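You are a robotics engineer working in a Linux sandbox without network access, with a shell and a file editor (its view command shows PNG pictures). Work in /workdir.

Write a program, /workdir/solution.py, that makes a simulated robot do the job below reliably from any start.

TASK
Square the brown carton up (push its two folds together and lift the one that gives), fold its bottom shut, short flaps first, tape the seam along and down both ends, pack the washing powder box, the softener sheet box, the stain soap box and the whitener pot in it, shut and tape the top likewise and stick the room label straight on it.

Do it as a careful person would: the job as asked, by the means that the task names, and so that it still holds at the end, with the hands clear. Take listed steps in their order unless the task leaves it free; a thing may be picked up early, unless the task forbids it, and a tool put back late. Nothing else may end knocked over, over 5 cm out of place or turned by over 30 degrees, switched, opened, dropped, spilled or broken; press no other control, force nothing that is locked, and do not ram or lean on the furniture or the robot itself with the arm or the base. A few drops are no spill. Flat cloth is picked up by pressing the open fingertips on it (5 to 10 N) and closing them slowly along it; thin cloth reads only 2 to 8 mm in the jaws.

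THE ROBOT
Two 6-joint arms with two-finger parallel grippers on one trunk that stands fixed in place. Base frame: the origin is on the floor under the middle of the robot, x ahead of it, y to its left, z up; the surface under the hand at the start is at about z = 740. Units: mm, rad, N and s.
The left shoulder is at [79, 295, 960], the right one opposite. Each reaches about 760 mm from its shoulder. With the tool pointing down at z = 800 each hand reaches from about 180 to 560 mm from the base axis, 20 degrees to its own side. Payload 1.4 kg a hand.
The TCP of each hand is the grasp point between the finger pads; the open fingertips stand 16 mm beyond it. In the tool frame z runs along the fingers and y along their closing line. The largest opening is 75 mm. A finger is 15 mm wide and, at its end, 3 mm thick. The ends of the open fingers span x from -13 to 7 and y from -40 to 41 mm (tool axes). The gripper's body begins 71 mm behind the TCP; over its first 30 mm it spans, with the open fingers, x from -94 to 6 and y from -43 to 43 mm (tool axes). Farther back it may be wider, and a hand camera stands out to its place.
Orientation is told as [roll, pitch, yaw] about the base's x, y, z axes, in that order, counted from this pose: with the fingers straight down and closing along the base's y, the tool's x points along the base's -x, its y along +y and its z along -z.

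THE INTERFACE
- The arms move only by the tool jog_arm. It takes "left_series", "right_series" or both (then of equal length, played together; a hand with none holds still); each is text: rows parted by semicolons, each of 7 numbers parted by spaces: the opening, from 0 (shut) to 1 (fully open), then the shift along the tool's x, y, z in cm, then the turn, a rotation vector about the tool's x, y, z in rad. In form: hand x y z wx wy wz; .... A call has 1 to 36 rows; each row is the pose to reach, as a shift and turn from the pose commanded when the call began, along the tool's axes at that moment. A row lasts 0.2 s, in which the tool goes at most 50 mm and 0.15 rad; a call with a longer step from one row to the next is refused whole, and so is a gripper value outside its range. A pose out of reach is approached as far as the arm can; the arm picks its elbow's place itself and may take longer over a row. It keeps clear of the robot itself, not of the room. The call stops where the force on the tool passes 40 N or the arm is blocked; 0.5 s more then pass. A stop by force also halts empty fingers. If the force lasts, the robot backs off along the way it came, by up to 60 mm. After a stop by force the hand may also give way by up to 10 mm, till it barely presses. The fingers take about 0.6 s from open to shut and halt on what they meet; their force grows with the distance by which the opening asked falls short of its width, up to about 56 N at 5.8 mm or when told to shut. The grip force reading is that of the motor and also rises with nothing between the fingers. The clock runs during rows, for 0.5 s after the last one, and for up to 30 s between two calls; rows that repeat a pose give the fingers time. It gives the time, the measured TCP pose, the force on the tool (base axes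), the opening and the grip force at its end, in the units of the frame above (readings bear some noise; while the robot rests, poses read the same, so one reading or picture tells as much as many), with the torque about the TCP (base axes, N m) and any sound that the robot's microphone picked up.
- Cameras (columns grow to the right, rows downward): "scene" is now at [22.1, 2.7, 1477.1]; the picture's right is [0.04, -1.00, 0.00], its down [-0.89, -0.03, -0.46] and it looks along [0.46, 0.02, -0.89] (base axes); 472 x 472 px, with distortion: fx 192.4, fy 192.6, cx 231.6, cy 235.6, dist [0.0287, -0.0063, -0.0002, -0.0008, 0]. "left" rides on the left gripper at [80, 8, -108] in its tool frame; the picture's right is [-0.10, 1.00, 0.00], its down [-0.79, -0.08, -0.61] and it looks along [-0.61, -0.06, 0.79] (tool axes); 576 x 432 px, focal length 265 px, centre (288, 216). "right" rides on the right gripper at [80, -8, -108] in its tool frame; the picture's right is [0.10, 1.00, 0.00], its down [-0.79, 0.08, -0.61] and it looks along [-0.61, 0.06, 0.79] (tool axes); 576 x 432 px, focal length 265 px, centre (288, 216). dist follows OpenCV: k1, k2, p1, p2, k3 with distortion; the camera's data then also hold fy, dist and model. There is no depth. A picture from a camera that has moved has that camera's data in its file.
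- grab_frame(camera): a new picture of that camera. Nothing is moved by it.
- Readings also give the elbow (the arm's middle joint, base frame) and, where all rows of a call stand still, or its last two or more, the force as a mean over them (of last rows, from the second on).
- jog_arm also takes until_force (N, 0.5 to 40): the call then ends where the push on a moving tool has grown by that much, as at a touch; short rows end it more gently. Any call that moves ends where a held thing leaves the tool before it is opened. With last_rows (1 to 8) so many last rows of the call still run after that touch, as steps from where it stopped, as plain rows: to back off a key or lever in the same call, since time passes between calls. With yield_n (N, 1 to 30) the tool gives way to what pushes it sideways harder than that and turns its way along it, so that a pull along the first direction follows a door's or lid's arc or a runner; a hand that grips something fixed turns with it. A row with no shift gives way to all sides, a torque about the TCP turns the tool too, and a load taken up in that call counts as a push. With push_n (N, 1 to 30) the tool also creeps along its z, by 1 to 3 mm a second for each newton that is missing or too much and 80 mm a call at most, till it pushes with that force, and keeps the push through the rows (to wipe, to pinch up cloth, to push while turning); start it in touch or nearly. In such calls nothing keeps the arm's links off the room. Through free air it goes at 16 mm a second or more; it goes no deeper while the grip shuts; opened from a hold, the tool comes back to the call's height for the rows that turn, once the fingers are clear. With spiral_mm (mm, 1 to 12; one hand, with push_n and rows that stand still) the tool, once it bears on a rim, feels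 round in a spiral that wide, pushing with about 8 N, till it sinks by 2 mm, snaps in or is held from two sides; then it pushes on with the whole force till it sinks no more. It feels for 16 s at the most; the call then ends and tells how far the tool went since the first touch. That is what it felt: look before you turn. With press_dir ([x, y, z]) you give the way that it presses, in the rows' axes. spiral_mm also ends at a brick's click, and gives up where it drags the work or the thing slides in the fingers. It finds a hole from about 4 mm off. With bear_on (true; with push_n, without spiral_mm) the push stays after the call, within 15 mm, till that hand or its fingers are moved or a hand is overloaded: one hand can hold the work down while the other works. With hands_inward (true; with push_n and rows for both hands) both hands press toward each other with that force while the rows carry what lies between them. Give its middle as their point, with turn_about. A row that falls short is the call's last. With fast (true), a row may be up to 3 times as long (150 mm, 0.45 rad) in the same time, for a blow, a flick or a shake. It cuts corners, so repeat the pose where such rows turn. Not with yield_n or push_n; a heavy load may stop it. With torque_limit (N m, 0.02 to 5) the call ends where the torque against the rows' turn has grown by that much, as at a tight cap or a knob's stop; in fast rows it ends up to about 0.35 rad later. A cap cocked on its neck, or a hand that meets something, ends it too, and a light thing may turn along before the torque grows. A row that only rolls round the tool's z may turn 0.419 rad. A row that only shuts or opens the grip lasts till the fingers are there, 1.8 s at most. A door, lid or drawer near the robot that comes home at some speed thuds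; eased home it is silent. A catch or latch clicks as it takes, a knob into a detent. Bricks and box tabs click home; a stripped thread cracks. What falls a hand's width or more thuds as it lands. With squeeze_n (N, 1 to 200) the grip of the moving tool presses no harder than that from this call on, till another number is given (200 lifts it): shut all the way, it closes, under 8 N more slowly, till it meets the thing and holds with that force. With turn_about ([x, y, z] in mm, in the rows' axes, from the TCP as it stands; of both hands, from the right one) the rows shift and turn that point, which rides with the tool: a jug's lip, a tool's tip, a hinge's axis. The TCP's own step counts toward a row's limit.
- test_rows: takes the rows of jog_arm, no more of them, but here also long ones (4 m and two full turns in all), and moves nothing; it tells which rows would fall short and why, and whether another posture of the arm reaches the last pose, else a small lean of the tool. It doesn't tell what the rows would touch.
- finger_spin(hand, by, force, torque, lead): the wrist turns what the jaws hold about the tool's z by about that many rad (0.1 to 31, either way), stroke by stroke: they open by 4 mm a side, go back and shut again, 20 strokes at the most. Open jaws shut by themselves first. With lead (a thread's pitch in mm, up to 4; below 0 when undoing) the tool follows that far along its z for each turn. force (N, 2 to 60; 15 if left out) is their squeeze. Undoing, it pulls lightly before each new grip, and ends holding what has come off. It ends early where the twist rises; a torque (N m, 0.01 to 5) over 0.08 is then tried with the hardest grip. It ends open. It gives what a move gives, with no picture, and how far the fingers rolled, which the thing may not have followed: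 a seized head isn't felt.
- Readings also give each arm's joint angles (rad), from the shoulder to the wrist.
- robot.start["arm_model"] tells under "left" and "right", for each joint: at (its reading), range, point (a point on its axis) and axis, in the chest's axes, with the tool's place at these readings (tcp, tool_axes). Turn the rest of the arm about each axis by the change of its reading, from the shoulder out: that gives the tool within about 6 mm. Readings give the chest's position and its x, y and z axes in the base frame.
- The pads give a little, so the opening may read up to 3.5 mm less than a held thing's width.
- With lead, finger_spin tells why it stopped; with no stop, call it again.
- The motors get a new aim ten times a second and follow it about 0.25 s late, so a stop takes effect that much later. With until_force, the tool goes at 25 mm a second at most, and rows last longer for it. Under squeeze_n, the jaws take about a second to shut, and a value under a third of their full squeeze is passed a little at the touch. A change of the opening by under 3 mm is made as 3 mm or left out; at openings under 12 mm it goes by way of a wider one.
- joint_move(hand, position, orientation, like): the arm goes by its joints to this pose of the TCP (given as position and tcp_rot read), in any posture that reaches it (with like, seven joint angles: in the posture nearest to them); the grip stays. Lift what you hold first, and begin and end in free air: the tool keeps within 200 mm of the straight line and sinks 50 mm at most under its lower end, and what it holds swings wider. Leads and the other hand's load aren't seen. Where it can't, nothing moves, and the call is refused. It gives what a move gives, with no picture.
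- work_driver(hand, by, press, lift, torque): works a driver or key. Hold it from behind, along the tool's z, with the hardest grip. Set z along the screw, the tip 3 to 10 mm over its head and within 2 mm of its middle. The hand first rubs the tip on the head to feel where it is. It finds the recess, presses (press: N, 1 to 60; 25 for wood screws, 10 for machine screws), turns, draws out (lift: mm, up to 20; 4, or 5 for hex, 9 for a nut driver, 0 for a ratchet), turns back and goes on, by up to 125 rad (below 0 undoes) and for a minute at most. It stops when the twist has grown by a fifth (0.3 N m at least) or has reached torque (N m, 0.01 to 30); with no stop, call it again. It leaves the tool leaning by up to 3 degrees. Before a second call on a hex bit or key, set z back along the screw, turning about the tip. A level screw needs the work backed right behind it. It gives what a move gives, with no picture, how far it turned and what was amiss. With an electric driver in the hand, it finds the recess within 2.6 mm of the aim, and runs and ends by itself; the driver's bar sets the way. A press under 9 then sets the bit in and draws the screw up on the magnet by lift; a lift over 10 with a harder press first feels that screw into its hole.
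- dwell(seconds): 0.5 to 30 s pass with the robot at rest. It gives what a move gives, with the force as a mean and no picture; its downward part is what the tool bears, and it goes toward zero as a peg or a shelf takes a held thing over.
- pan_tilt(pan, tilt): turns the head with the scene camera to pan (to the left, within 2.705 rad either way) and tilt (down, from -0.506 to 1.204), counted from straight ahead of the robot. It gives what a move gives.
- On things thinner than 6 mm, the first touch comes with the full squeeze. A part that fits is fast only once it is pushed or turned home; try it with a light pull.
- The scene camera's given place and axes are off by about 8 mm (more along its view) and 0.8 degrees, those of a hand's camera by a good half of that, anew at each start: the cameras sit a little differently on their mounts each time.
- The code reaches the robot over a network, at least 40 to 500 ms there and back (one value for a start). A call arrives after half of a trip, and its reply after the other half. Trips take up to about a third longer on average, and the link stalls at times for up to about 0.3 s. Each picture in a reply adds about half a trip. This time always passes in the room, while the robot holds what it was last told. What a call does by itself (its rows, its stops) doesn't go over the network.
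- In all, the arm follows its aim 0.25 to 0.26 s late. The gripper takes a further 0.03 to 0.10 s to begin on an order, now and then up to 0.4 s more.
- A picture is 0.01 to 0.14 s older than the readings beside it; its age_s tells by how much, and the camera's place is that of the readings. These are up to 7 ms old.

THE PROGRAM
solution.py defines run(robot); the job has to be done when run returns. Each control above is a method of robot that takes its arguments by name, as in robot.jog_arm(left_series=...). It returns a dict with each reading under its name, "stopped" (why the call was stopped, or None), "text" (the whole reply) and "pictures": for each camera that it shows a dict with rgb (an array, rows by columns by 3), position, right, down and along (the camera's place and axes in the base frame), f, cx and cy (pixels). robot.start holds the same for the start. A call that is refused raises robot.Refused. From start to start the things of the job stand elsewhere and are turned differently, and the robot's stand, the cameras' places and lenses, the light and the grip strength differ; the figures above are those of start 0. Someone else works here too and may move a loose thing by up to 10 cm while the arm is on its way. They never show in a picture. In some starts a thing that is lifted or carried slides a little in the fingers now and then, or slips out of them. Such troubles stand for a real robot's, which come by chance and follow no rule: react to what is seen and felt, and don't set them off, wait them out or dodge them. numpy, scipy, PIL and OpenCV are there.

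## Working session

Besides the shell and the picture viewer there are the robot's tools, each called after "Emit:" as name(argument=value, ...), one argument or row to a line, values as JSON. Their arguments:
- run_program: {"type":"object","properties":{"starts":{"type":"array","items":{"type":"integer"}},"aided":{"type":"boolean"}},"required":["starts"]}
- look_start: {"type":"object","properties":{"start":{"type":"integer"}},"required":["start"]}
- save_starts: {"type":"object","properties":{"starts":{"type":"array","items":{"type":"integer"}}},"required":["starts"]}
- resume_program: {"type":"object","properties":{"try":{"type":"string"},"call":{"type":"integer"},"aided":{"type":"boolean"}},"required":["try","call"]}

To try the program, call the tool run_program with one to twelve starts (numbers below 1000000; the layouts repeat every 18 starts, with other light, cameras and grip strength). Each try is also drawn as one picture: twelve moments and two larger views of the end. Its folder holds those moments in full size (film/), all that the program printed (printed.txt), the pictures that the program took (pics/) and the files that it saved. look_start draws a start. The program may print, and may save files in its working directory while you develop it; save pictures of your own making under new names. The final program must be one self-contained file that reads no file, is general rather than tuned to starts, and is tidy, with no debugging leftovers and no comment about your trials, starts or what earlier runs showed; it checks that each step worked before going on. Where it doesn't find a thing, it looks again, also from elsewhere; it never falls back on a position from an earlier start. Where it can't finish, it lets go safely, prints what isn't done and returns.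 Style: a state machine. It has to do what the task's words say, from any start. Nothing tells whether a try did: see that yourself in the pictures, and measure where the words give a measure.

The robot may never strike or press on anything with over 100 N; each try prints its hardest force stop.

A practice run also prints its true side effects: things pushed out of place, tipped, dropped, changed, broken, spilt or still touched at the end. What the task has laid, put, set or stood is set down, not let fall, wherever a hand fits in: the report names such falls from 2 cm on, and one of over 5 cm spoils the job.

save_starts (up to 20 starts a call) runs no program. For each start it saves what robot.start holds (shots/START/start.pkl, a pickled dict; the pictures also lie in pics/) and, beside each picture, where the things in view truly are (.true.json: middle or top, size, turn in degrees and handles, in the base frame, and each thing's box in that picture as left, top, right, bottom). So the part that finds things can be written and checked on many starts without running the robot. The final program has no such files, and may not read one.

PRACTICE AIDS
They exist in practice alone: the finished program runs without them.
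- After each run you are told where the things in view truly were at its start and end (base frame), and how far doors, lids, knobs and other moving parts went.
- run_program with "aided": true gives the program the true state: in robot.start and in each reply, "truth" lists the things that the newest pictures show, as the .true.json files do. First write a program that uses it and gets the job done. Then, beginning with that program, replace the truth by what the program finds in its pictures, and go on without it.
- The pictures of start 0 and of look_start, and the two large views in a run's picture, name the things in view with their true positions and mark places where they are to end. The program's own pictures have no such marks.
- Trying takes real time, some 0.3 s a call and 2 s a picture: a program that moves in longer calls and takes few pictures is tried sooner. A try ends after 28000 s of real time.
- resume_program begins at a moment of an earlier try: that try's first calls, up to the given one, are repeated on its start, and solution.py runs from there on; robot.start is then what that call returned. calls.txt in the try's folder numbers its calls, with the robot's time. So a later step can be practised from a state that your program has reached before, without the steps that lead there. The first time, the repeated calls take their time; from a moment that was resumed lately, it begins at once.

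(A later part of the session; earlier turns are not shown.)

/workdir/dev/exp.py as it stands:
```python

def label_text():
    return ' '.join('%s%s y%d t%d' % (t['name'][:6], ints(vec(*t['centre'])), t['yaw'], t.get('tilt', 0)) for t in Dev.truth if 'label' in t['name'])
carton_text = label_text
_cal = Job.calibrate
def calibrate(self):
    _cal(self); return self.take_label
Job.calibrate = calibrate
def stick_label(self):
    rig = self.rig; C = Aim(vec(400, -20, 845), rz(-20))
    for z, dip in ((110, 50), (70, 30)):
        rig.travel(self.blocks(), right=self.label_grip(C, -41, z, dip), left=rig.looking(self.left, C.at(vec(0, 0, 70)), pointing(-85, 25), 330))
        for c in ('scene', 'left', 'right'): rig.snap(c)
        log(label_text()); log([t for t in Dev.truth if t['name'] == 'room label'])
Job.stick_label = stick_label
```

View /workdir/tmp/o.png

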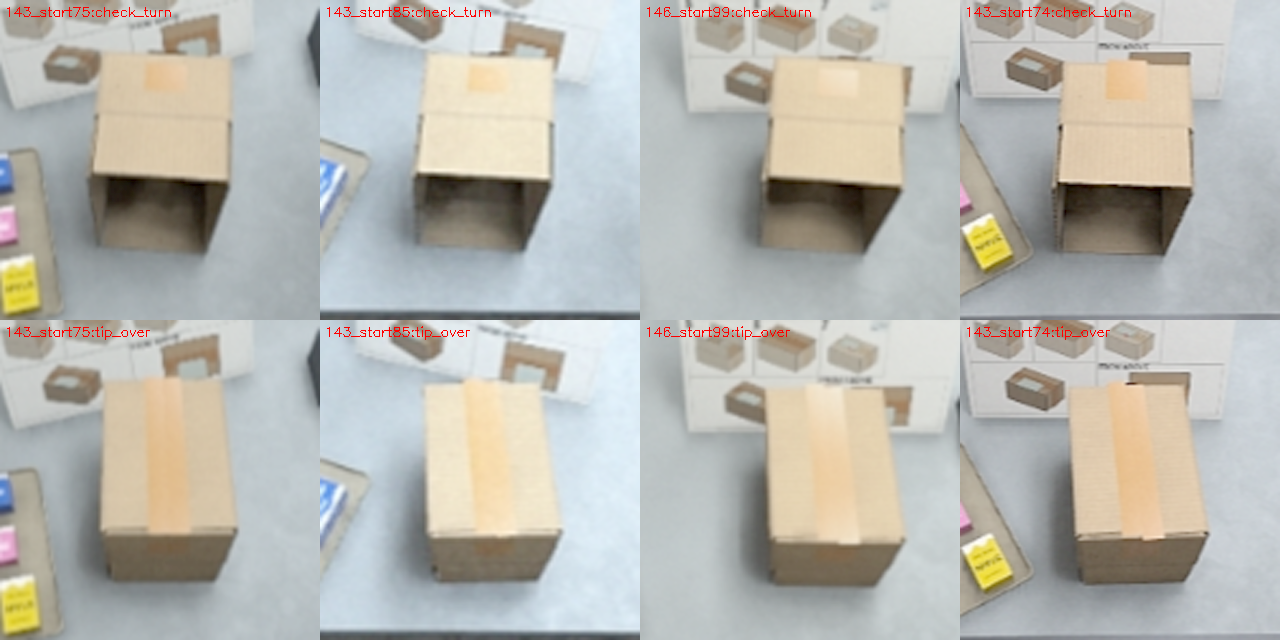

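```bash
cd /workdir; wc -l src/*; cat src/e_tape.py
```

```text
   312 src/a_core.py
   440 src/b_see.py
   247 src/c_rig.py
   608 src/d_job.py
   313 src/e_tape.py
   110 src/f_turn.py
   239 src/g_pack.py
   119 src/h_label.py
    76 src/y_recover.py
     8 src/z_run.py
  2472 total

    # ------------------------------------------------------------ the tape gun

    def see_gun(self, views, guess, spread):
        fit = fit_outlines(lambda x: gun_scene(views, lying_gun(*x)), guess, spread,
                           (5, 3, 3) if views[0].from_above else (30, 20, 12, 8, 5, 3))
        return fit.x if fit.good(0.2, 18) else None

    def spot_gun(self, view):
        """Where the gun lies on its side in a picture: x, y and yaw, or None."""
        guesses = []
        for points in view.patches(ORANGE, GUN_LEVEL + 24, 3000)[:3]:
            hub = (points.min(0) + points.max(0)) / 2
            guesses += [np.r_[(hub - rz(yaw) @ HUB)[:2] + (x, y), yaw]
                        for x, y, yaw in grid((-20, 0, 20), (-20, 0, 20), range(-180, 180, 10))]
        if not guesses:
            return None
        return self.see_gun([view], best_overlap(lambda x: gun_scene([view], lying_gun(*x))[:1], guesses), (15, 15, 8))

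    def find_gun(self):
        self.park('right')
        return self.search('tape gun', self.spot_gun, self.right, ((380, -400), (480, -300), (330, -280)))

    def grip_gun(self, place, grip):
        """Close the right hand on the gun's handle; gives where the gun lies."""
        rig = self.rig
        above = lying_gun(*place).carry(grip).shifted(75 * UP, gap=OPEN)
        rig.travel(self.blocks(), right=above)
        place = self.see_gun([rig.snap('right')], place, (15, 15, 6))
        if place is None:
            raise Trouble('the tape gun is not where it was')
        aim = replace(lying_gun(*place).carry(grip), gap=60)
        rig.move(pace=25, hold=0, right=aim.shifted(25 * UP))
        rig.follow(2, right=[aim])
        rig.move(rows=4, right=replace(self.right.aim, gap=PINCH))
        if not 18 < self.right.width < 27:
            raise Trouble('the right hand missed the handle')
        return place

    def let_go_of_gun(self):
        self.right.carry()
        self.hold = None
        aim = replace(self.right.now(), gap=60)
        self.rig.move(rows=3, hold=0, right=aim)
        self.rig.move(pace=25, right=aim.shifted(100 * UP))

    def drag_gun(self, place, goal):
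        """Slide and turn the gun on the table."""
        place = self.grip_gun(place, DRAG_GRIP)
        if self.gun_home is None:
            self.gun_home = place
        grip = lying_gun(*place).inverse().carry(replace(self.right.now(), gap=PINCH))
        way = [lying_gun(*(place + (goal - place) * t)).carry(grip) for t in np.linspace(0, 1, 9)[1:]]
        self.rig.move(pace=20, hold=0, right=way)
        self.rig.follow(2, right=way[-1:])
        self.let_go_of_gun()

    def see_hold(self, lifted=True):
        """Find how the gun sits in the right hand: how deep while it lies flat, how it has turned when lifted."""
        view, hand = self.rig.snap('right'), self.right.now()
        before = self.hold if lifted else WORK_GRIP.inverse()

        def slid(x):
            turn = from_rotvec(np.radians(x[3:]))
            return before.carry(Aim(HANDLE - turn @ HANDLE + x[:3], turn))

        fit = fit_outlines(lambda x: gun_scene([view], hand.carry(slid(x))), np.zeros(6),
                           (4, 1, 0.7, 1, 2.5, 2) if lifted else (10, 1, 6, 1, 0.4, 2), (45, 30, 20, 12, 8, 5, 3))
        if not fit.good(0.3, 15):
            raise Trouble('the gun sits badly in the hand')
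        self.hold = hold = slid(fit.x)
        self.right.carry(hold.p + GUN_POINTS @ hold.R.T, GUN_WEIGHT, hold.at(20 * EX), hold.at(ROLLER))

    def off_feeder(self, place, overhang=0):
        """How far the gun, lying at a place, is from the label's feeder."""
        if self.label is None:
            return 100
        gun = lying_gun(*place)
        return feeder_block(lying_label(*self.label), overhang).distance(gun.p + GUN_POINTS @ gun.R.T).min()

    def lifting_room(self, place):
        return min(self.off_feeder(place, 30) - 10,
                   self.right.room(lying_gun(*place).carry(WORK_GRIP), self.rig.fixed))

    def rest_for_gun(self, home):
        """A place to which the gun can be slid, turned so that the wrist can roll it round the carton."""
        wish = np.clip(home[:2], (330, -470), (390, np.clip(self.opening_place(0)[1] - 365, -470, -430)))

        def turned(x, y, more):
            return vec(x, y, heading(vec(x - 80, y + 245)) + 85 + more)

        def cost(option):
            place = turned(*option)
            way = min(self.off_feeder(home + (place - home) * t) for t in (0.1, 0.2, 0.35, 0.5, 0.7))
            lacks = vec(min(25, self.off_feeder(home)) - way, 32 - self.lifting_room(place),
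                        22 - self.right.room(lying_gun(*place).carry(DRAG_GRIP), self.rig.fixed))
            return norm(place[:2] - wish) + abs(option[2]) + 8 * np.maximum(lacks, 0).sum()

        return turned(*min(grid(range(270, 400, 20), range(-510, -360, 20), (-12, 0, 12)), key=cost))

    def slide_gun_aside(self):
        """Make room for opening the carton."""
        place = self.find_gun()
        if self.gun_home is None:
            self.gun_rest = self.rest_for_gun(place)
        self.drag_gun(place, self.gun_rest)
        return self.survey

    def take_gun(self):
        """Pick up the gun, after sliding it to where that can be done."""
        rig = self.rig
        place = self.find_gun()
        self.look_at_carton(4)
        if self.lifting_room(place) < 20:
            self.drag_gun(place, self.gun_rest)
            place = self.gun_rest
        self.grip_gun(place, WORK_GRIP)
        self.see_hold(lifted=False)
        rig.move(pace=20, right=self.right.aim.shifted(110 * UP))
        self.check_gun()
        return self.tape_far_end

    def check_gun(self):
        if self.right.width < 15:
            self.right.carry()
            raise Trouble('the gun slipped out of the hand')

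    def lay_gun_down(self):
        rig = self.rig
        self.check_gun()
        aim = replace(lying_gun(*self.gun_rest).carry(self.hold.inverse()), gap=PINCH)
        rig.travel(self.blocks(), right=aim.shifted(100 * UP))
        rig.move(pace=20, hold=0, right=aim.shifted(20 * UP))
        rig.move(rows=4, right=replace(aim, load=np.r_[-5 * UP, 0, 0, 0]))
        self.let_go_of_gun()
        return self.after_taping

    def taping(self):
        return 'taping its top' if self.packed else 'taping its bottom'

    def after_taping(self):
        if self.taping() in self.to_do:
            return self.take_gun
        return self.return_gun if self.packed else self.tip_over

    def return_gun(self):
        """Slide the gun back to its place, or as near to it as the feeder and the robot leave room."""
        def cost(by):
            place = self.gun_home + by
            lacks = vec(24 - self.off_feeder(place),
                        22 - self.right.room(lying_gun(*place).carry(DRAG_GRIP), self.rig.fixed))
            return norm(by) + 4 * np.maximum(lacks, 0).sum()

        self.drag_gun(self.find_gun(), self.gun_home + min(grid(range(-18, 19, 6), (-8, 0, 8), (-8, 0, 8)), key=cost))
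        return self.straighten_carton

    # ------------------------------------------------------------ taping

    def roller_at(self, place, push=np.zeros(3), tilt=None):
        """The gun with its roller's axis at a place given from the middle of the seam."""
        carton, (x, _, z) = self.carton, place
        if tilt is None:
            upright = np.interp(z, (-54, -13, 18), (87.4, 83.3, 77))
            tilt = np.interp(x, (-END, -100, 50, 110, END, END + 26), (36, 39, 70, 76, upright, upright - 8))
        R, push = carton.R @ ry(tilt) @ rx(90), carton.R @ push
        lever = R @ (ROLLER - HANDLE)
        self.give = np.cross(np.cross(lever, push), lever) / 1000 / GRIP_STIFFNESS
        return put(carton.at(*(place + LID * UP + self.roller_shift)) + self.give, R @ self.hold.R.T, PINCH, push,
                   self.hold.at(ROLLER))

    def roller_now(self):
        place = self.right.now().at(self.hold.at(ROLLER)) - self.give
        return (place - self.carton.centre) @ self.carton.R - LID * UP - self.roller_shift

    def steer(self, place, push=np.zeros(3), tilt=None, rows=2):
        """One step with the gun, while the left hand takes up its push along the seam."""
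        beside, rips = dict(left=self.brace(-0.8 * push[0])) if self.brace else {}, self.rig.heard['rip']
        self.rig.track(rows, True, beside, right=self.roller_at(place, push, tilt))
        self.check_gun()
        now = self.roller_now()
        if self.rig.heard['rip'] > rips:
            self.laid = now
        return now

    def hover(self, *places):
        """Take the roller through the air."""
        for place in places:
            now = self.steer(vec(*place))
        for _ in range(2):
            if norm(now - places[-1]) > 5:
                now = self.steer(vec(*places[-1]))

    def press_on(self, place, inward):
        self.steer(place, 2.5 * inward)
        self.laid = self.steer(place, TAPE_PRESS * inward, rows=3)
        return self.laid

    def ease(self, back):
        """Take the load off the roller where it is."""
        self.right.extra = np.zeros(3)
        return self.steer(self.roller_now() + 3 * back, rows=5)

    def roll(self, end, inward):
        """Roll tape on up to the end.

        The tape is heard as it goes down; where it is not, the roller is off the seam. Where it tears, a new piece
        is begun, which does not matter at the very start.
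        """
        way, sidesteps = np.cross(EY, inward), [10, -20, 30, -40]
        left = (end - self.roller_now()) @ way
        for _ in range(40):
            left = max(0, left - (22 if left > 45 else 11))
            stuck = self.laid
            now = self.steer(end - left * way, TAPE_PRESS * inward + 1.2 * way)
            torn = self.rig.heard.pop('snap', 0) and min(now[2], stuck[2]) > -45
            if (now - end) @ inward > 25:
                return now
            if torn or (now - self.laid) @ way > 29:
                if not sidesteps:
                    raise Trouble('the tape does not stick')
                left = (end - stuck) @ way
                self.ease(-way)
                self.roller_shift[1] += sidesteps.pop(0) * (not torn)
                self.hover(end - left * way - 7 * inward)
                self.press_on(end - left * way, inward)
            elif (now - end) @ way > -4:
                return now
        raise Trouble('the roller does not get on')

    def sight_past_gun(self):
        view, gun = self.rig.snap('scene'), self.right.now().carry(self.hold)
        view.hide([gun.p + GUN_POINTS @ gun.R.T], 3)
        carton, fit = self.see_carton([view], self.carton, (8, 2, 1, 0.01))
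        if fit.good(0.4):
            self.carton = carton

    def astride(self, z, gap=38, down=0, ahead=0):
        """The left fingers on both long flaps at the near end. Low down, the camera has to clear the robot."""
        carton = self.carton
        x, turn, dip = (-68, 35, 58) if self.packed else (-78, 0, 52)
        return put(carton.at(x, 0, LID + z), pointing(carton.yaw - turn, dip), min(OPEN, gap / cos(turn)),
                   carton.R @ vec(ahead, 0, -down))

    def behind(self, z, down=0, ahead=0):
        """The left fingers on the seam at the far end."""
        carton = self.carton
        return put(carton.at(70, 0, LID + z), pointing(carton.yaw - 75, 50), CLOSED, carton.R @ vec(ahead, 0, -down))

    def tape_far_end(self):
        """Hold the long flaps shut and roll tape up the far end."""
        rig, self.roller_shift, self.brace = self.rig, np.zeros(3), None
        rig.travel(self.blocks(), right=self.roller_at(vec(70, 0, 75)))
        self.see_hold()
        rig.travel(self.blocks(), left=self.astride(80, 72))
        stations = (55, 72), (42, 72), (28, 66, 4), (15, 48, 9), (0, 38, 15)
        rig.follow(1, pressing=True, left=[self.astride(*station) for station in stations])
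        if self.left.now().p[2] > self.astride(5).p[2]:
            raise Trouble('the long flaps do not shut')
        rig.move(hold=0, right=[self.roller_at(vec(END + 24, 0, z)) for z in (30, -20)])
        depth = 48 if self.packed else 54
        self.hover((END + 18, 0, 4 - depth), (END + 10, 0, 4 - depth))
        rig.heard.clear()
        self.brace = lambda ahead: self.astride(0, 38, 15, ahead)
        self.press_on(vec(END, 0, -depth), -EX)
        self.roller_shift[0] += np.clip(self.roll(vec(END, 0, -13), -EX)[0] - END, -15, 15)
        self.ease(-UP)
        self.brace = None
        return self.tape_seam

    def tape_seam(self):
        """Roll the tape along the seam, while the left hand changes over to behind the gun."""
        rig = self.rig
        self.hover((END + 5, 0, 2), (END, 0, 18), (100, 0, 19))
        self.roller_shift[2] += np.clip(self.press_on(vec(100, 0, 12), -UP)[2] - 12, -15, 15)
        self.roll(vec(78 if self.packed else 50, 0, 12), -UP)
        self.carton = replace(self.carton, upper=(90, 90, 90, 90))
        rig.move(rows=3, left=[self.astride(0), self.astride(35)])
        rig.move(left=self.astride(45).shifted(190 * EY))
        self.stand_back('left')
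        self.roller_shift[2] += self.roll(vec(-66, 0, 12), -UP)[2] - 12
        self.sight_past_gun()
        rig.travel(self.blocks(), left=self.behind(50))
        rig.follow(1, left=[self.behind(15), self.behind(0, 15)], pressing=True)
        now = self.roll(vec(-98, 0, 12), -UP)
        self.roller_shift[2] += np.clip(now[2] - 12, -6, 6)
        return self.tape_near_end

    def tape_near_end(self):
        """Roll the tape down the near end, and tip the gun forward to cut it."""
        rig = self.rig
        if self.ease(EX)[2] > 0:
            self.hover((-END + 8, 0, 18), (-END - 8, 0, 8), (-END - 9, 0, -28))
        else:
            self.hover((-END - 9, 0, -28))
        self.brace = lambda ahead: self.behind(0, 15, ahead)
        self.press_on(vec(-END, 0, -30), EX)
        self.roll(vec(-END, 0, -38), EX)
        low = -50 if self.packed else -54
        for z, tilt in ((-46, 36), (low, 36), *((low, tilt) for tilt in range(39, 75, 5))):
            self.steer(vec(-END, 0, z), TAPE_PRESS * EX, tilt)
            if rig.heard['snap']:
                break
        self.right.extra = np.zeros(3)
        self.steer(vec(-END - 3, 0, -50), tilt=tilt, rows=4)
        self.brace = None
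        rig.move(hold=0, right=[self.roller_at(vec(-END - 18, 0, -40), tilt=60),
                                self.roller_at(vec(-END - 18, 0, 45), tilt=65)])
        rig.move(left=[self.behind(0), self.behind(60)])
        self.stand_back('left')
        if not rig.heard['snap']:
            raise Trouble('the tape was not cut')
        self.finish(self.taping())
        return self.lay_gun_down
```

```bash
cd /workdir; cat src/y_recover.py src/z_run.py; grep -n "heard" src/*.py | grep -v e_tape; sed -n 1,110p src/d_job.py
```

```text
    # ------------------------------------------------------------ trouble

    def advance(self, step):
        """Do a step and give the next one. After trouble, that is one from which the job can be taken up again."""
        try:
            return step()
        except (Trouble, ValueError, cv2.error) as trouble:
            print(f'{step.__name__}: {trouble}')
        self.tries[step.__name__] += 1
        hopeless = self.tries[step.__name__] > TRIES
        if step == self.give_up:
            return None if hopeless else step
        if step == self.back_off:
            return self.give_up if hopeless else step
        self.resume = self.give_up if hopeless else self.remedy(step)
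        return self.back_off

    def remedy(self, step):
        """The step to go on with after this one went wrong."""
        if self.left.taken_at:
            return self.stow_good
        if self.right.taken_at:
            return self.lay_gun_down if step not in (self.take_label, self.stick_label) else self.stick_label
        remedies = {
            self.survey: (self.calibrate, self.place_flat, self.open_carton),
            self.hang_tube: (self.stand_up, self.square_up),
            self.hold_long_flap: (self.fold_short_flaps, self.fold_long_flaps, self.fold_short_top_flaps,
                                  self.fold_right_top_flap, self.hold_right_top_flap),
            self.hold_right_top_flap if self.packed else self.fold_long_flaps: (self.hold_long_flap,
                                                                                self.fold_left_top_flap),
            self.after_taping: (self.tape_far_end, self.tape_seam, self.tape_near_end, self.lay_gun_down),
            self.check_turn: (self.tip_over, self.turn_upright),
            self.tip_over: (self.check_turn,),
            self.hold_far_flap: (self.bend_near_flap_out,),
            self.check_good: (self.shift_good, self.pick_good, self.stow_good),
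            self.press_label: (self.take_label, self.stick_label)}
        return next((remedy for remedy, steps in remedies.items() if step in steps), step)

    def draw_back(self, *arms):
        """Stop pushing, let go of all but what is carried, and lift the hands as far as they have room."""
        self.rig.move(rows=4, **{arm.name: replace(arm.now(), gap=arm.aim.gap if arm.taken_at or arm.aim.gap == CLOSED
                                                   else OPEN) for arm in arms})
        for arm in sorted(arms, key=lambda arm: arm.side):
            here = arm.aim
            if here.p[2] < TABLE + 260:
                ways = [[here.shifted(30 * UP), here.shifted(vec(ahead, 0, rise))]
                        for rise in (130, 100, 70, 40) for ahead in (0, -30, 30)]
                way = max(ways, key=lambda way: min(12, arm.room(way[1], self.rig.fixed)))
                with suppress(Trouble):
                    self.rig.move(pace=25, **{arm.name: way})

    def back_off(self):
        """Take away the hands, but for those that must keep their hold for the step that follows."""
        holding = {self.take_tube: self.left, self.hang_tube: self.right}.get(self.resume)
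        free = [arm for arm in self.rig.arms.values() if arm is not holding]
        self.places.clear()
        self.draw_back(*free)
        self.stand_back(*(arm.name for arm in free))
        if self.resume == self.stow_good:
            self.look_at_carton()
        elif self.resume == self.check_good:
            with suppress(Trouble):
                self.look_at_carton()
        return self.resume

    def give_up(self):
        """Set down what is carried where it was taken, and leave the job as it is, with the hands clear."""
        for name, arm in self.rig.arms.items():
            if arm.taken_at:
                self.rig.travel(self.blocks(), **{name: arm.taken_at.shifted(80 * UP)})
                self.rig.move(pace=20, **{name: arm.taken_at})
                arm.carry()
        self.draw_back(self.left, self.right)
        self.park()
        return None


def run(robot):
    job = Job(robot)
    step = job.get_ready
    while step:
        step = job.advance(step)
    print('Not done: ' + '; '.join(job.to_do) + '.' if job.to_do else 'The job is done.')
src/c_rig.py:22:        self.heard = Counter()
src/c_rig.py:35:            if line.startswith('heard'):
src/c_rig.py:36:                self.heard.update(line.replace(',', ' ').split()[1:])

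# ---------------------------------------------------------------- the job

FOLD = (LONG + SHORT) / 2 - 1
STANDING = TABLE + FLAP + HEIGHT / 2
CREASE_LEAN = {NEAR: 24, FAR: 14}
# A finger's way over the near flap: inward, up, opening, lean and force.
FOLD_DOWN = ((18, 50, OPEN, 31, 3), (30, 43, OPEN, 29, 4), (40, 31, OPEN, 27, 4.5), (47, 16, OPEN, 25, 4.5),
             (48, 0, OPEN, 24, 4), (46, -9, 64, 24, 5), (44, -9, 53, 24, 5))
FOLD_FROM_UPRIGHT = ((-38, 60, OPEN, 35, 0), (-8, 55, OPEN, 35, 0), (7, 53, OPEN, 33, 2)) + FOLD_DOWN
FOLD_FROM_OUTSIDE = ((-88, 62, CLOSED, 0, 0), (-86, 20, CLOSED, 0, 0), (-58, 26, CLOSED, 0, 2), (-42, 42, CLOSED, 5, 3),
                     (-24, 50, CLOSED, 12, 3), (-8, 54, 30, 22, 3), (7, 53, 60, 28, 3)) + FOLD_DOWN
# The same over the far flap: inward, up, opening, tilt and force.
FAR_FOLD = ((-30, 98, 20, 52, 0), (-32, 64, CLOSED, 38, 0), (-12, 62, CLOSED, 36, 0), (8, 61, CLOSED, 34, 3),
            (25, 57, CLOSED, 30, 4), (38, 50, CLOSED, 26, 4.5), (48, 40, CLOSED, 21, 4.5), (55, 27, CLOSED, 15, 4.5),
            (57, 13, CLOSED, 10, 4.5), (55, 1, 25, 8, 4.5))
OFF_FLAP = ((53, 25, OPEN, 0, 6), (70, 95, OPEN, 3, 42), (45, 100, CLOSED, 3, 48))
LONG_FOLD = ((-35, 66, 0), (-12, 65, 0), (0, 65, 2), (12, 65, 4), (24, 62, 5), (36, 54, 5), (45, 43, 5), (51, 30, 5),
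             (54, 16, 5), (53, 4, 5))
LONG_HOLDING = ((45, 4, 10), (42, 4, 16))
LID = HEIGHT / 2 + 4
END = LONG / 2 + 14
GUN_WEIGHT, GRIP_STIFFNESS, TAPE_PRESS = 4.0, 35.0, 8.0
CLAMP_FORCE, GOODS_SQUEEZE = 4.0, 14
PACK_LEAN, FLOOR = -11, HEIGHT / 2 - 3
HANDLE = vec(-50, -17, 0)
DRAG_GRIP = Aim(vec(-74, -17, 3), tool(0, 8))
WORK_GRIP = Aim(HANDLE + 8 * vec(sin(15), 0, -cos(15)), frame(vec(sin(15), 0, -cos(15)), EX))
SEEN_TIPS = np.array([(4.3, -39.1, 16), (4.3, 39.1, 16)])
TRIES = 6
PARTS = ('squaring the carton up', 'folding its bottom shut', 'taping its bottom', 'packing the four goods',
         'shutting its top', 'taping its top', 'sticking the label on straight')


class Job:
    """The steps of the job. Each step checks its result and returns the step that comes next."""

    def __init__(self, robot):
        self.rig = Rig(robot)
        self.left, self.right = self.rig.left, self.rig.right
        self.flat = None
        self.sightings = []
        self.carton = None
        self.marked, self.busy = False, np.zeros((0, 2))
        self.spot = vec(400, -35, TABLE)
        self.pinched_at = 20
        self.label = None
        self.gun_home = None
        self.gun_rest = None
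        self.hold = None
        self.roller_shift, self.give = np.zeros(3), np.zeros(3)
        self.brace = None
        self.laid = None
        self.packed, self.stowed = [], None
        self.good_hold = None
        self.places, self.goods_middle = {}, None
        self.tries = Counter()
        self.resume = None
        self.to_do = list(PARTS)

    # ------------------------------------------------------------ getting ready

    def finish(self, part):
        if part in self.to_do:
            self.to_do.remove(part)

    def blocks(self):
        return [LOW_THINGS] + ([self.carton.bulk()] if self.carton else [])

    def park(self, *names):
        self.rig.travel(self.blocks(), **{name: replace(self.rig.parked(name), gap=self.rig.arms[name].aim.gap)
                                          for name in names or self.rig.arms})

    def search(self, name, see, arm, spots):
        """Look for a thing from above and, if need be, at these spots with a hand's camera."""
        rig = self.rig
        found = see(rig.snap('scene'))
        for x, y in spots:
            if found is None:
                aim = rig.looking(arm, vec(x, y, TABLE), tool(0, -22, -30 * arm.side), 400)
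                rig.travel(self.blocks(), **{arm.name: aim})
                found = see(rig.snap(arm.name))
        if found is None:
            raise Trouble(f'the {name} is not to be seen')
        return found

    def get_ready(self):
        self.rig.call('pan_tilt', pan=0, tilt=HEAD_TILT)
        self.rig.unsure.update(self.rig.arms)
        self.park()
        self.rig.whites['scene'] = table_grey([self.rig.snap('scene')])
        return self.survey

    @staticmethod
    def see_flat(view):
        """Where the flat carton lies in a picture: x, y and yaw, or None."""
        def scene(x):
            return [(view.nudged(vec(0, 0, x[3], 0, 0, 0)), flat_faces(*x[:3]), CARD_FACE)]

        def slots(x):
            lines = grid([*range(-112, -55, 6), *range(58, 115, 6)], range(27, 44, 2), [12]) @ rz(x[2]).T
            light = view.sample(view.brightness(), view.project(lines + (x[0], x[1], TABLE))).reshape(-1, 9)
            return np.median(np.ptp(light, axis=1))

        for points in view.patches(BROWN, TABLE + 12, 35000)[:3]:
            (x, y), (a, b), angle = cv2.minAreaRect(points[:, :2].astype(np.float32))
            around = grid(range(-45, 31, 15), range(-60, 61, 15), range(-12, 13, 6), [0])
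            around += x, y, wrap(angle + 90 * (a > b), 180), 0
            fit = fit_outlines(scene, best_overlap(scene, around), (20, 20, 6, 8),
                               (16, 12, 8, 5, 3, 3)[2 * view.from_above:])
```

```bash
cd /workdir; cat src/c_rig.py; cat tmp/ne3.py; ls runs | tail -20
```

```text
# ---------------------------------------------------------------- the robot

ROW_SHIFT, ROW_TURN, ROWS_PER_CALL = 48.0, 0.145, 36
HEAD_TILT = 1.1
ARM_MARGIN = 35
# Ways round things: so high over the start, so high over the goal, and there so far aside and back.
DETOURS = ((0, 0, 0, 0), (70, 0, 0, 0), (0, 70, 0, 0), (70, 70, 0, 0), (60, 60, 110, 0), (140, 140, 0, 0),
           (110, 0, 0, 90), (0, 110, 0, 90), (120, 120, 200, 0), (0, 120, 200, 0), (120, 0, 200, 0))


class Rig:
    """Moves both arms in true coordinates and takes pictures with the true camera poses."""

    def __init__(self, robot):
        self.robot = robot
        self.left, self.right = Arm('left', 1, robot.start), Arm('right', -1, robot.start)
        self.arms = {'left': self.left, 'right': self.right}
        self.scene_error = np.zeros(6)
        self.whites = {}
        self.fixed = [PLATFORM, MAST]
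        self.heard = Counter()
        self.unsure = set()
        self.settings = {}

    def call(self, control, **arguments):
        try:
            reply = getattr(self.robot, control)(**arguments)
        except self.robot.Refused as refusal:
            raise Trouble(f'{control} was refused: {refusal}')
        if 'left_position' in reply:
            for arm in self.arms.values():
                arm.read(reply)
        for line in reply['text'].split('\n'):
            if line.startswith('heard'):
                self.heard.update(line.replace(',', ' ').split()[1:])
        return reply

    def wait(self, seconds):
        self.call('dwell', seconds=seconds)

    def move(self, pace=40, rows=1, hold=1, gliding=False, **aims):
        """Go straight from aim to aim, by at most pace mm a row and in at least so many rows for each.

        The jaws go to their new opening at once or, gliding, along with the hand.
        """
        aims = {name: way if isinstance(way, list) else [way] for name, way in aims.items()}
        last = {name: self.arms[name].aim for name in aims}
        for name in aims:
            self.arms[name].extra = np.zeros(3)
        steps = []
        for targets in zip(*aims.values()):
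            targets = {name: replace(aim, gap=last[name].gap) if aim.gap is None else aim
                       for name, aim in zip(aims, targets)}
            count = max([rows] + [int(np.ceil(max(norm(aim.p - last[name].p) / pace,
                                                  norm(to_rotvec(last[name].R.T @ aim.R)) / 0.12)))
                                  for name, aim in targets.items()])
            steps += [{name: last[name].towards(aim, (k + 1) / count, gliding) for name, aim in targets.items()}
                      for k in range(count)]
            last = targets
        self.play(steps + steps[-1:] * hold)

    def play(self, steps):
        """Send steps, each a dict of aims, as rows."""
        for step in steps:
            for name, aim in step.items():
                if joints_for(self.arms[name].side, aim.p, aim.R)[1] < -0.12:
                    raise Trouble(f'the {name} hand cannot reach {np.round(aim.p)}')
        for _ in range(8):
            steps = self.send(steps)
            if not steps:
                return
        raise Trouble('the arms keep stopping')

    def send(self, steps):
        """Play steps and give back those that are left after a harmless stop."""
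        arms = [self.arms[name] for name in steps[0]]
        rows, last = [], [Aim(*arm.sent) for arm in arms]
        for index, step in enumerate(steps):
            poses = [Aim(*arm.command(step[arm.name]), step[arm.name].gap) for arm in arms]
            count = int(max(max(norm(b.p - a.p) / ROW_SHIFT, norm(to_rotvec(a.R.T @ b.R)) / ROW_TURN)
                            for a, b in zip(last, poses))) + 1
            rows += [(index, [a.towards(b, (k + 1) / count) for a, b in zip(last, poses)]) for k in range(count)]
            last = poses
        for first in range(0, len(rows), ROWS_PER_CALL):
            part = rows[first:first + ROWS_PER_CALL]
            series = {}
            for i, arm in enumerate(arms):
                p, R = arm.sent
                series[arm.name + '_series'] = '; '.join(
                    ' '.join(f'{value:.5f}' for value in (min(1, poses[i].gap / OPEN), *((poses[i].p - p) @ R / 10),
                                                          *to_rotvec(R.T @ poses[i].R))) for _, poses in part)
            reply = self.call('jog_arm', **series, **self.settings)
            self.settings = {}
            for arm, pose in zip(arms, part[-1][1]):
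                arm.sent, arm.aim = (pose.p, pose.R), steps[part[-1][0]][arm.name]
            if 'out of reach' in reply['text']:
                self.unsure.update(arm.name for arm in arms)
            if reply['stopped']:
                for arm in arms:
                    arm.start_afresh(arm.aim.gap)
                    self.unsure.add(arm.name)
                if 'left the tool' not in reply['text']:
                    raise Trouble(f'the arm was stopped: {reply["stopped"]}')
                row = int(reply['text'].split('stopped in row ')[1].split()[0].strip(':;,'))
                return steps[part[min(row, len(part)) - 1][0]:]
        return []

    def grip(self, arm, force=200):
        """Shut a hand where it is, with no more than that force from now on."""
        self.settings = dict(squeeze_n=force)
        self.move(rows=6, **{arm.name: replace(arm.aim, gap=PINCH)})

    def track(self, rows=2, pressing=False, beside=(), **aims):
        """Go to aims, making up for the distance by which each hand has lagged; gives the worst lag.

        A hand that is pressing lags along its force for a good reason. Aims beside them are sent as they are.
        """
        extras = {name: self.arms[name].extra for name in aims}
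        self.move(rows=rows, hold=0, gliding=True, **dict(beside),
                  **{name: aim.shifted(extras[name]) for name, aim in aims.items()})
        worst = 0
        for name, aim in aims.items():
            arm, force = self.arms[name], aim.load[:3]
            lag = aim.at(arm.work_point) - arm.now().at(arm.work_point)
            if pressing and force.any():
                lag -= unit(force) * (lag @ unit(force))
            arm.extra = np.clip(extras[name] + 0.6 * lag, -30, 30)
            worst = max(worst, norm(lag))
        return worst

    def follow(self, repeats=0, rows=2, pressing=False, patience=0, holder=None, **aims):
        """Track aims one after another. Where the hands lag, the last one is repeated, and with patience any.

        A holder is the hand that keeps the work in place. It gives under the push, and the aims go along with it.
        """
        stations, beside, drift = list(zip(*aims.values())), {}, np.zeros(3)
        held = holder.staying() if holder else None
        for targets in stations:
            last = targets is stations[-1] and repeats
            for _ in range(1 + (repeats if last else patience)):
                if holder:
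                    force = held.load[:3] - 0.6 * targets[0].load[:3] * (1, 1, 0)
                    beside = {holder.name: put(held.at(TIP), held.R, held.gap, force)}
                shifted = {name: aim.shifted(drift) for name, aim in zip(aims, targets)}
                lag = self.track(rows, pressing, beside, **shifted)
                if holder:
                    drift = (holder.now().at(TIP) - held.at(TIP)) * (1, 1, 0)
                if max(lag, 0.8 * norm(drift)) > 32:
                    raise Trouble('something is in the way of a hand')
                if lag < (3 if last else 8):
                    break
        return drift

    def resync(self, arm):
        """Make sure which pose the robot takes as commanded. Near to its own body, that has to wait."""
        arm.start_afresh(arm.aim.gap)
        with suppress(Trouble):
            self.call('joint_move', hand=arm.name, position=arm.told[0].tolist(), orientation=arm.told[1].tolist(),
                      like=np.insert(arm.q, 2, 0).tolist())
            self.unsure.discard(arm.name)

    def route(self, arm, stations, count):
        """Aims along straight lines in joint angles."""
        angles = np.array([joints_for(arm.side, aim.p, aim.R)[0] for aim in stations])
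        way = np.r_[0, np.cumsum(np.abs(np.diff(angles, axis=0) * (2.5, 2.5, 2, 1, 1, 1)).max(1) + 1e-6)]
        count = count or max(2, int(way[-1] / 0.11) + 1)
        return [Aim(*chain(arm.side, vec(*(np.interp(s, way, column) for column in angles.T)))[2:], stations[-1].gap)
                for s in np.linspace(0, way[-1], count + 1)[1:]]

    def plan(self, goals, blocks):
        """Routes that keep clear of the blocks and of the other arm, and by how much they fall short of that."""
        blocks = self.fixed + blocks
        weights = [2] + [0.65 if block is PLATFORM else 1 for block in blocks]
        starts = {name: arm.aim.slack() for name, arm in self.arms.items()}

        def rooms(step):
            poses = {**starts, **step}
            apart = ball_gap(*(self.arms[name].balls(poses[name]) for name in poses)) - ARM_MARGIN
            return np.hstack([apart] + [self.arms[name].clearances(step[name], blocks) * weights for name in step])

        needed = np.minimum(25, np.minimum(rooms({name: starts[name] for name in goals}), rooms(goals)) - 4)
        best = None
        for rise, fall, aside, back in DETOURS:
            stations = {}
            for name, goal in goals.items():
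                out = vec(-back, self.arms[name].side * aside, 0)
                stations[name] = [starts[name], starts[name].shifted(UP * rise + out * (rise > 0)),
                                  goal.shifted(UP * fall + out * (fall > 0)), goal]
            count = max(len(self.route(self.arms[name], way, 0)) for name, way in stations.items())
            routes = {name: self.route(self.arms[name], way, count) for name, way in stations.items()}
            spare = min((rooms(dict(zip(routes, step))) - needed).min() for step in zip(*routes.values()))
            if best is None or spare > best[0]:
                best = spare, routes
            if spare >= 0:
                break
        return best

    def travel(self, blocks, **goals):
        """Bring hands through free air to their goals."""
        for name in self.unsure & set(goals):
            self.resync(self.arms[name])
        spare, routes = self.plan(goals, blocks)
        if spare < -12 and len(goals) > 1:
            for name in sorted(goals, key=lambda n: -self.plan({n: goals[n]}, blocks)[0]):
                self.travel(blocks, **{name: goals[name]})
        elif spare < -20:
            raise Trouble(f'no free way for the {list(goals)[0]} hand')
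        else:
            self.move(pace=45, **routes)

    def snap(self, camera):
        """A picture as the robot gives it, with the robot's own parts marked."""
        view = View(self.call('grab_frame', camera=camera)['pictures'][camera])
        if camera == 'scene':
            view.mounted = view.position, view.axes
            seen = view.nudged(self.scene_error)
        else:
            arm = self.arms[camera]
            _, _, p, R = chain(arm.side, arm.q)
            view.angles = arm.q - PLAY * arm.way
            view.mounted = (view.position - p) @ R, R.T @ view.axes
            seen = self.hand_view(arm, view, arm.offset, arm.mount)
        solids = [grid(np.linspace(-100, 150, 6), np.linspace(-425, 425, 30), (860, 890))]
        for arm in self.arms.values():
            now = arm.now()
            solids += arm.hand_parts(now)[:4 if arm.name == camera else 5]
            for link in arm.link_balls(now).reshape(3, 7, 4)[:0 if arm.name == camera else 3]:
                solids.append((link[:, None, :3] + link[:, None, 3:] * grid(*[(-0.8, 0.8)] * 3)).reshape(-1, 3))
        seen.hide(solids, 2 if camera == 'scene' else 6)
        seen.white = self.whites.get(camera, seen.white)
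        return seen

    @staticmethod
    def hand_view(arm, view, offset, mount):
        _, _, p, R = chain(arm.side, view.angles + offset)
        return view.posed(p + R @ view.mounted[0], R @ view.mounted[1]).nudged(mount)

    @staticmethod
    def looking(arm, target, R, distance, angle=17):
        """The aim that shows a target to the hand's camera, clear of the fingers."""
        return put(target, R, OPEN, point=arm.camera() + distance * vec(-sin(angle), 0, cos(angle)))

    def parked(self, name):
        side = self.arms[name].side
        return Aim(vec(230, 480 * side, 1000), tool(0, 0, 40 * side))

import re,glob,sys,collections
import numpy as np
def tapings(runs):
  for f in sorted(sum((glob.glob('/workdir/runs/%s_*/log.txt'%r) for r in runs),[])):
    step=''; seen=None; rows=[]; h=''
    for l in open(f):
        if l.startswith('   seen'): seen=np.array(list(map(float,re.search(r'\[(.*?)\]',l).group(1).split()))); sy=float(re.search(r'yaw (\S+)',l).group(1))
        if l.startswith('=='):
            step=l.split()[2]
            if not step.startswith('tape') and rows: yield f.split('/')[3].replace('start',''),top,rows; rows=[]
        if l.startswith('  #'): h=''.join(w[0].upper() for w in re.findall('rip|snap',l)); continue
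        m=re.search(r'true\[(.*?)\]',l); c=re.search(r'mid\((.*?)\)',l); g=re.search(r'G\[(.*?)\]',l)
        if c: cc=np.array(list(map(int,c.group(1).split(','))))
        if step.startswith('tape') and g and seen is not None:
            g=np.array(list(map(int,g.group(1).split(',')))); t=np.array(list(map(float,m.group(1).split(',')))) if m else g*np.nan
            d=cc-seen; s,c_=np.sin(np.radians(sy)),np.cos(np.radians(sy)); t-=(c_*d[0]+s*d[1],-s*d[0]+c_*d[1],0); top=seen[2]<800
            rows.append((step[5:8],l.split()[1][0],g,t,h))
        h=''
if __name__=='__main__':
  for name,top,rows in tapings(sys.argv[2:]):
    if sys.argv[1]=='far': o=' '.join('%s%.0f,%d%s'%(k,t[1],-g[2],h) for s,k,g,t,h in rows if s=='far' and (k in 'pr' or h))
    if sys.argv[1]=='sea': o=' '.join('%d%s'%(g[0],h.replace('R','')) for s,k,g,t,h in rows if s=='sea' and h)+' y%.0f..%.0f'%tuple(np.nanpercentile([t[1] for s,k,g,t,h in rows if s=='sea' and k=='r']+[0],(0,100)))
    if sys.argv[1]=='nea': o=' '.join('%s%d/%.0f%s'%(k,-g[2],-t[2],h) for s,k,g,t,h in rows if s=='nea' and h)+' y%.0f..%.0f'%tuple(np.nanpercentile([t[1] for s,k,g,t,h in rows[:-2] if s=='nea' and k in 'prt'] or [0],(0,100)))
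    print(name,'T' if top else 'B',o)
146_start99
147_start99
148_start120
148_start121
148_start122
148_start123
148_start124
148_start125
148_start126
148_start127
148_start128
148_start129
148_start130
148_start135
149_start128
150_start128
151_start120
151_start127
151_start135
152_start127
```

```bash
cd /workdir; python tmp/ne3.py nea 143 146 151 | head -70; cat runs/151_start120/marks.txt | head -60 | tr '\n' ';'
```

```text
143_72 B p33/31R r22/23R r46/45R t52/54S y2..13
143_72 T h24/26R p27/28R t47/47R t47/48S y7..12
143_73 B p26/33R r43/48R t48/55S y-4..5
143_73 T p30/33R r48/53R t50/56SR t-52/-49S y-9..-0
143_74 B p38/37R r31/30R r47/48R t48/51S y-3..11
143_74 T h30/30R p31/31R t46/46R t44/45S y-6..3
143_75 B p34/41SR r35/42R e33/42R p37/42R t52/58S y2..11
143_75 T p28/30R r43/48R t46/50S y-4..2
143_77 B p25/31R r36/42R t54/59S y8..13
143_77 T p26/30R r42/46R t46/50S y-1..5
143_78 B p26/26R t46/46R t55/58S y1..10
143_78 T h-9/-7R p26/28R t45/46R t49/51S y-3..6
143_82 B t49/48S y8..14
143_85 B p29/36SR r34/41R t53/59S y1..8
143_85 T p29/31R r43/45R t46/47S y1..7
143_86 B p27/31R r43/46R t50/56S y-2..6
143_86 T p29/32R t48/50R t48/49S y1..4
143_87 B t57/61S y8..15
143_87 T p30/30R t47/48R t48/49S y7..12
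143_88 B p31/35R t42/43R t53/58S y8..16
143_88 T p27/28R t44/45R t49/50S y-3..3
143_89 B  y0..0
146_100 B t51/52S y10..17
146_100 T p30/30R t47/48R t47/50S y-1..7
146_101 B p25/31R r43/50R t51/60S y-2..6
146_101 T p29/32R t43/46R t46/49S y2..8
146_102 B p29/35R r41/47R t50/56S y8..15
146_102 T p27/30R r41/44R t45/51S y5..13
146_107 B r29/28R t49/48R t56/57S y10..18
146_107 T p27/29R t45/45R t48/49S y4..13
146_112 B p22/24R r46/48R t49/53S y3..13
146_112 T p28/29R t48/47R t47/48S y1..5
146_115 B p30/33R t42/44R t54/59S y6..12
146_115 T p28/30R t45/44R t50/52S y3..8
146_116 B p33/30R t44/42R t49/45S y9..17
146_116 T p28/29R t44/45R t50/50S y1..9
146_117 B p34/35R t45/45R t53/56S y5..12
146_94 B p27/27R t48/48R t49/52S y5..11
146_94 T p38/40R t47/49R t48/49S y-7..4
146_97 B p23/24R t46/47R t51/53S y8..13
146_97 T p30/31R t45/45R t47/48S y3..9
146_98 B r34/34R t47/42R t47/46S y8..18
146_98 T h-9/-8R p28/28R t45/45R t47/48S y1..9
146_99 B e-12/-10R p35/36SR r42/44R t51/56S y4..15
151_120 B p24/30R r47/55R t50/57S y4..14
151_120 T t47/49S y13..17
151_127 B p27/33R r48/55R t49/55S y-0..10
151_127 T p25/31R r49/55RSR t43/48SR t-53/-49S y-15..-1
151_135 B t51/53S y14..22
151_135 T p31/33R t46/47R t45/46S y6..12
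get_ready@0 survey@6 calibrate@9 survey@34 place_flat@37 calibrate@45 survey@79 slide_gun_aside@82 survey@95 place_flat@98 open_carton@98 back_off@107 survey@111 place_flat@114 open_carton@122 take_tube@147 stand_up@152 square_up@154 fold_short_flaps@164 fold_long_flaps@210 take_gun@225 tape_far_end@237 tape_seam@259 tape_near_end@287 lay_gun_down@305 after_taping@311 tip_over@311 check_turn@332 turn_upright@333 bend_near_flap_out@340 pick_good@358 back_off@366 check_good@371 pick_good@374 back_off@377 check_good@382 pick_good@385 stow_good@397 check_good@406 count_good@409 pick_good@409 stow_good@418 check_good@428 count_good@431 pick_good@431 stow_good@440 check_good@450 count_good@453 pick_good@453 stow_good@461 check_good@470 count_good@473 hold_far_flap@473 fold_short_top_flaps@483 fold_right_top_flap@526 fold_left_top_flap@546 take_gun@562 tape_far_end@574 tape_seam@594 tape_near_end@621 lay_gun_down@638 after_taping@645 return_gun@645 straighten_carton@659 take_label@665 stick_label@678 press_label@698
```

```bash
cd /workdir; cat dev/build.py; ls dev; grep -n "def " dev/stub.py 2>/dev/null | head -40
```

```text
"""build.py [final | STOP_AT] [exp]: writes solution.py"""
import sys,glob
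src=''.join(open(f).read() for f in sorted(glob.glob('/workdir/src/[a-y]_*.py')))
args=sys.argv[1:]; exp=open('/workdir/dev/exp.py').read() if 'exp' in args else ''
arg=([a for a in args if a!='exp' and ':' not in a]+[''])[0]; faults=([a for a in args if ':' in a]+[''])[0]
if arg=='final': out=src+open('/workdir/src/z_run.py').read()
else:
    open('/workdir/dev/prog.py','w').write(src+open('/workdir/dev/harness.py').read().replace('@STOP@',arg).replace('@FAULTS@',faults)+exp)
    out="import sys\nsys.path.insert(0,'/workdir/dev')\nsys.dont_write_bytecode=True\nimport shutil; shutil.copy('/workdir/dev/prog.py','prog.py')\nfrom prog import run\n"
open('/workdir/solution.py','w').write(out)
__pycache__
build.py
col.py
dry.py
dry2.py
ed.py
exp.py
fit.py
frc.py
gun.py
harness.py
lg.py
lg2.py
lib.py
lib0.py
mont.py
off.py
prog.py
st.py
stubs.py
tl.py
vis.py
```

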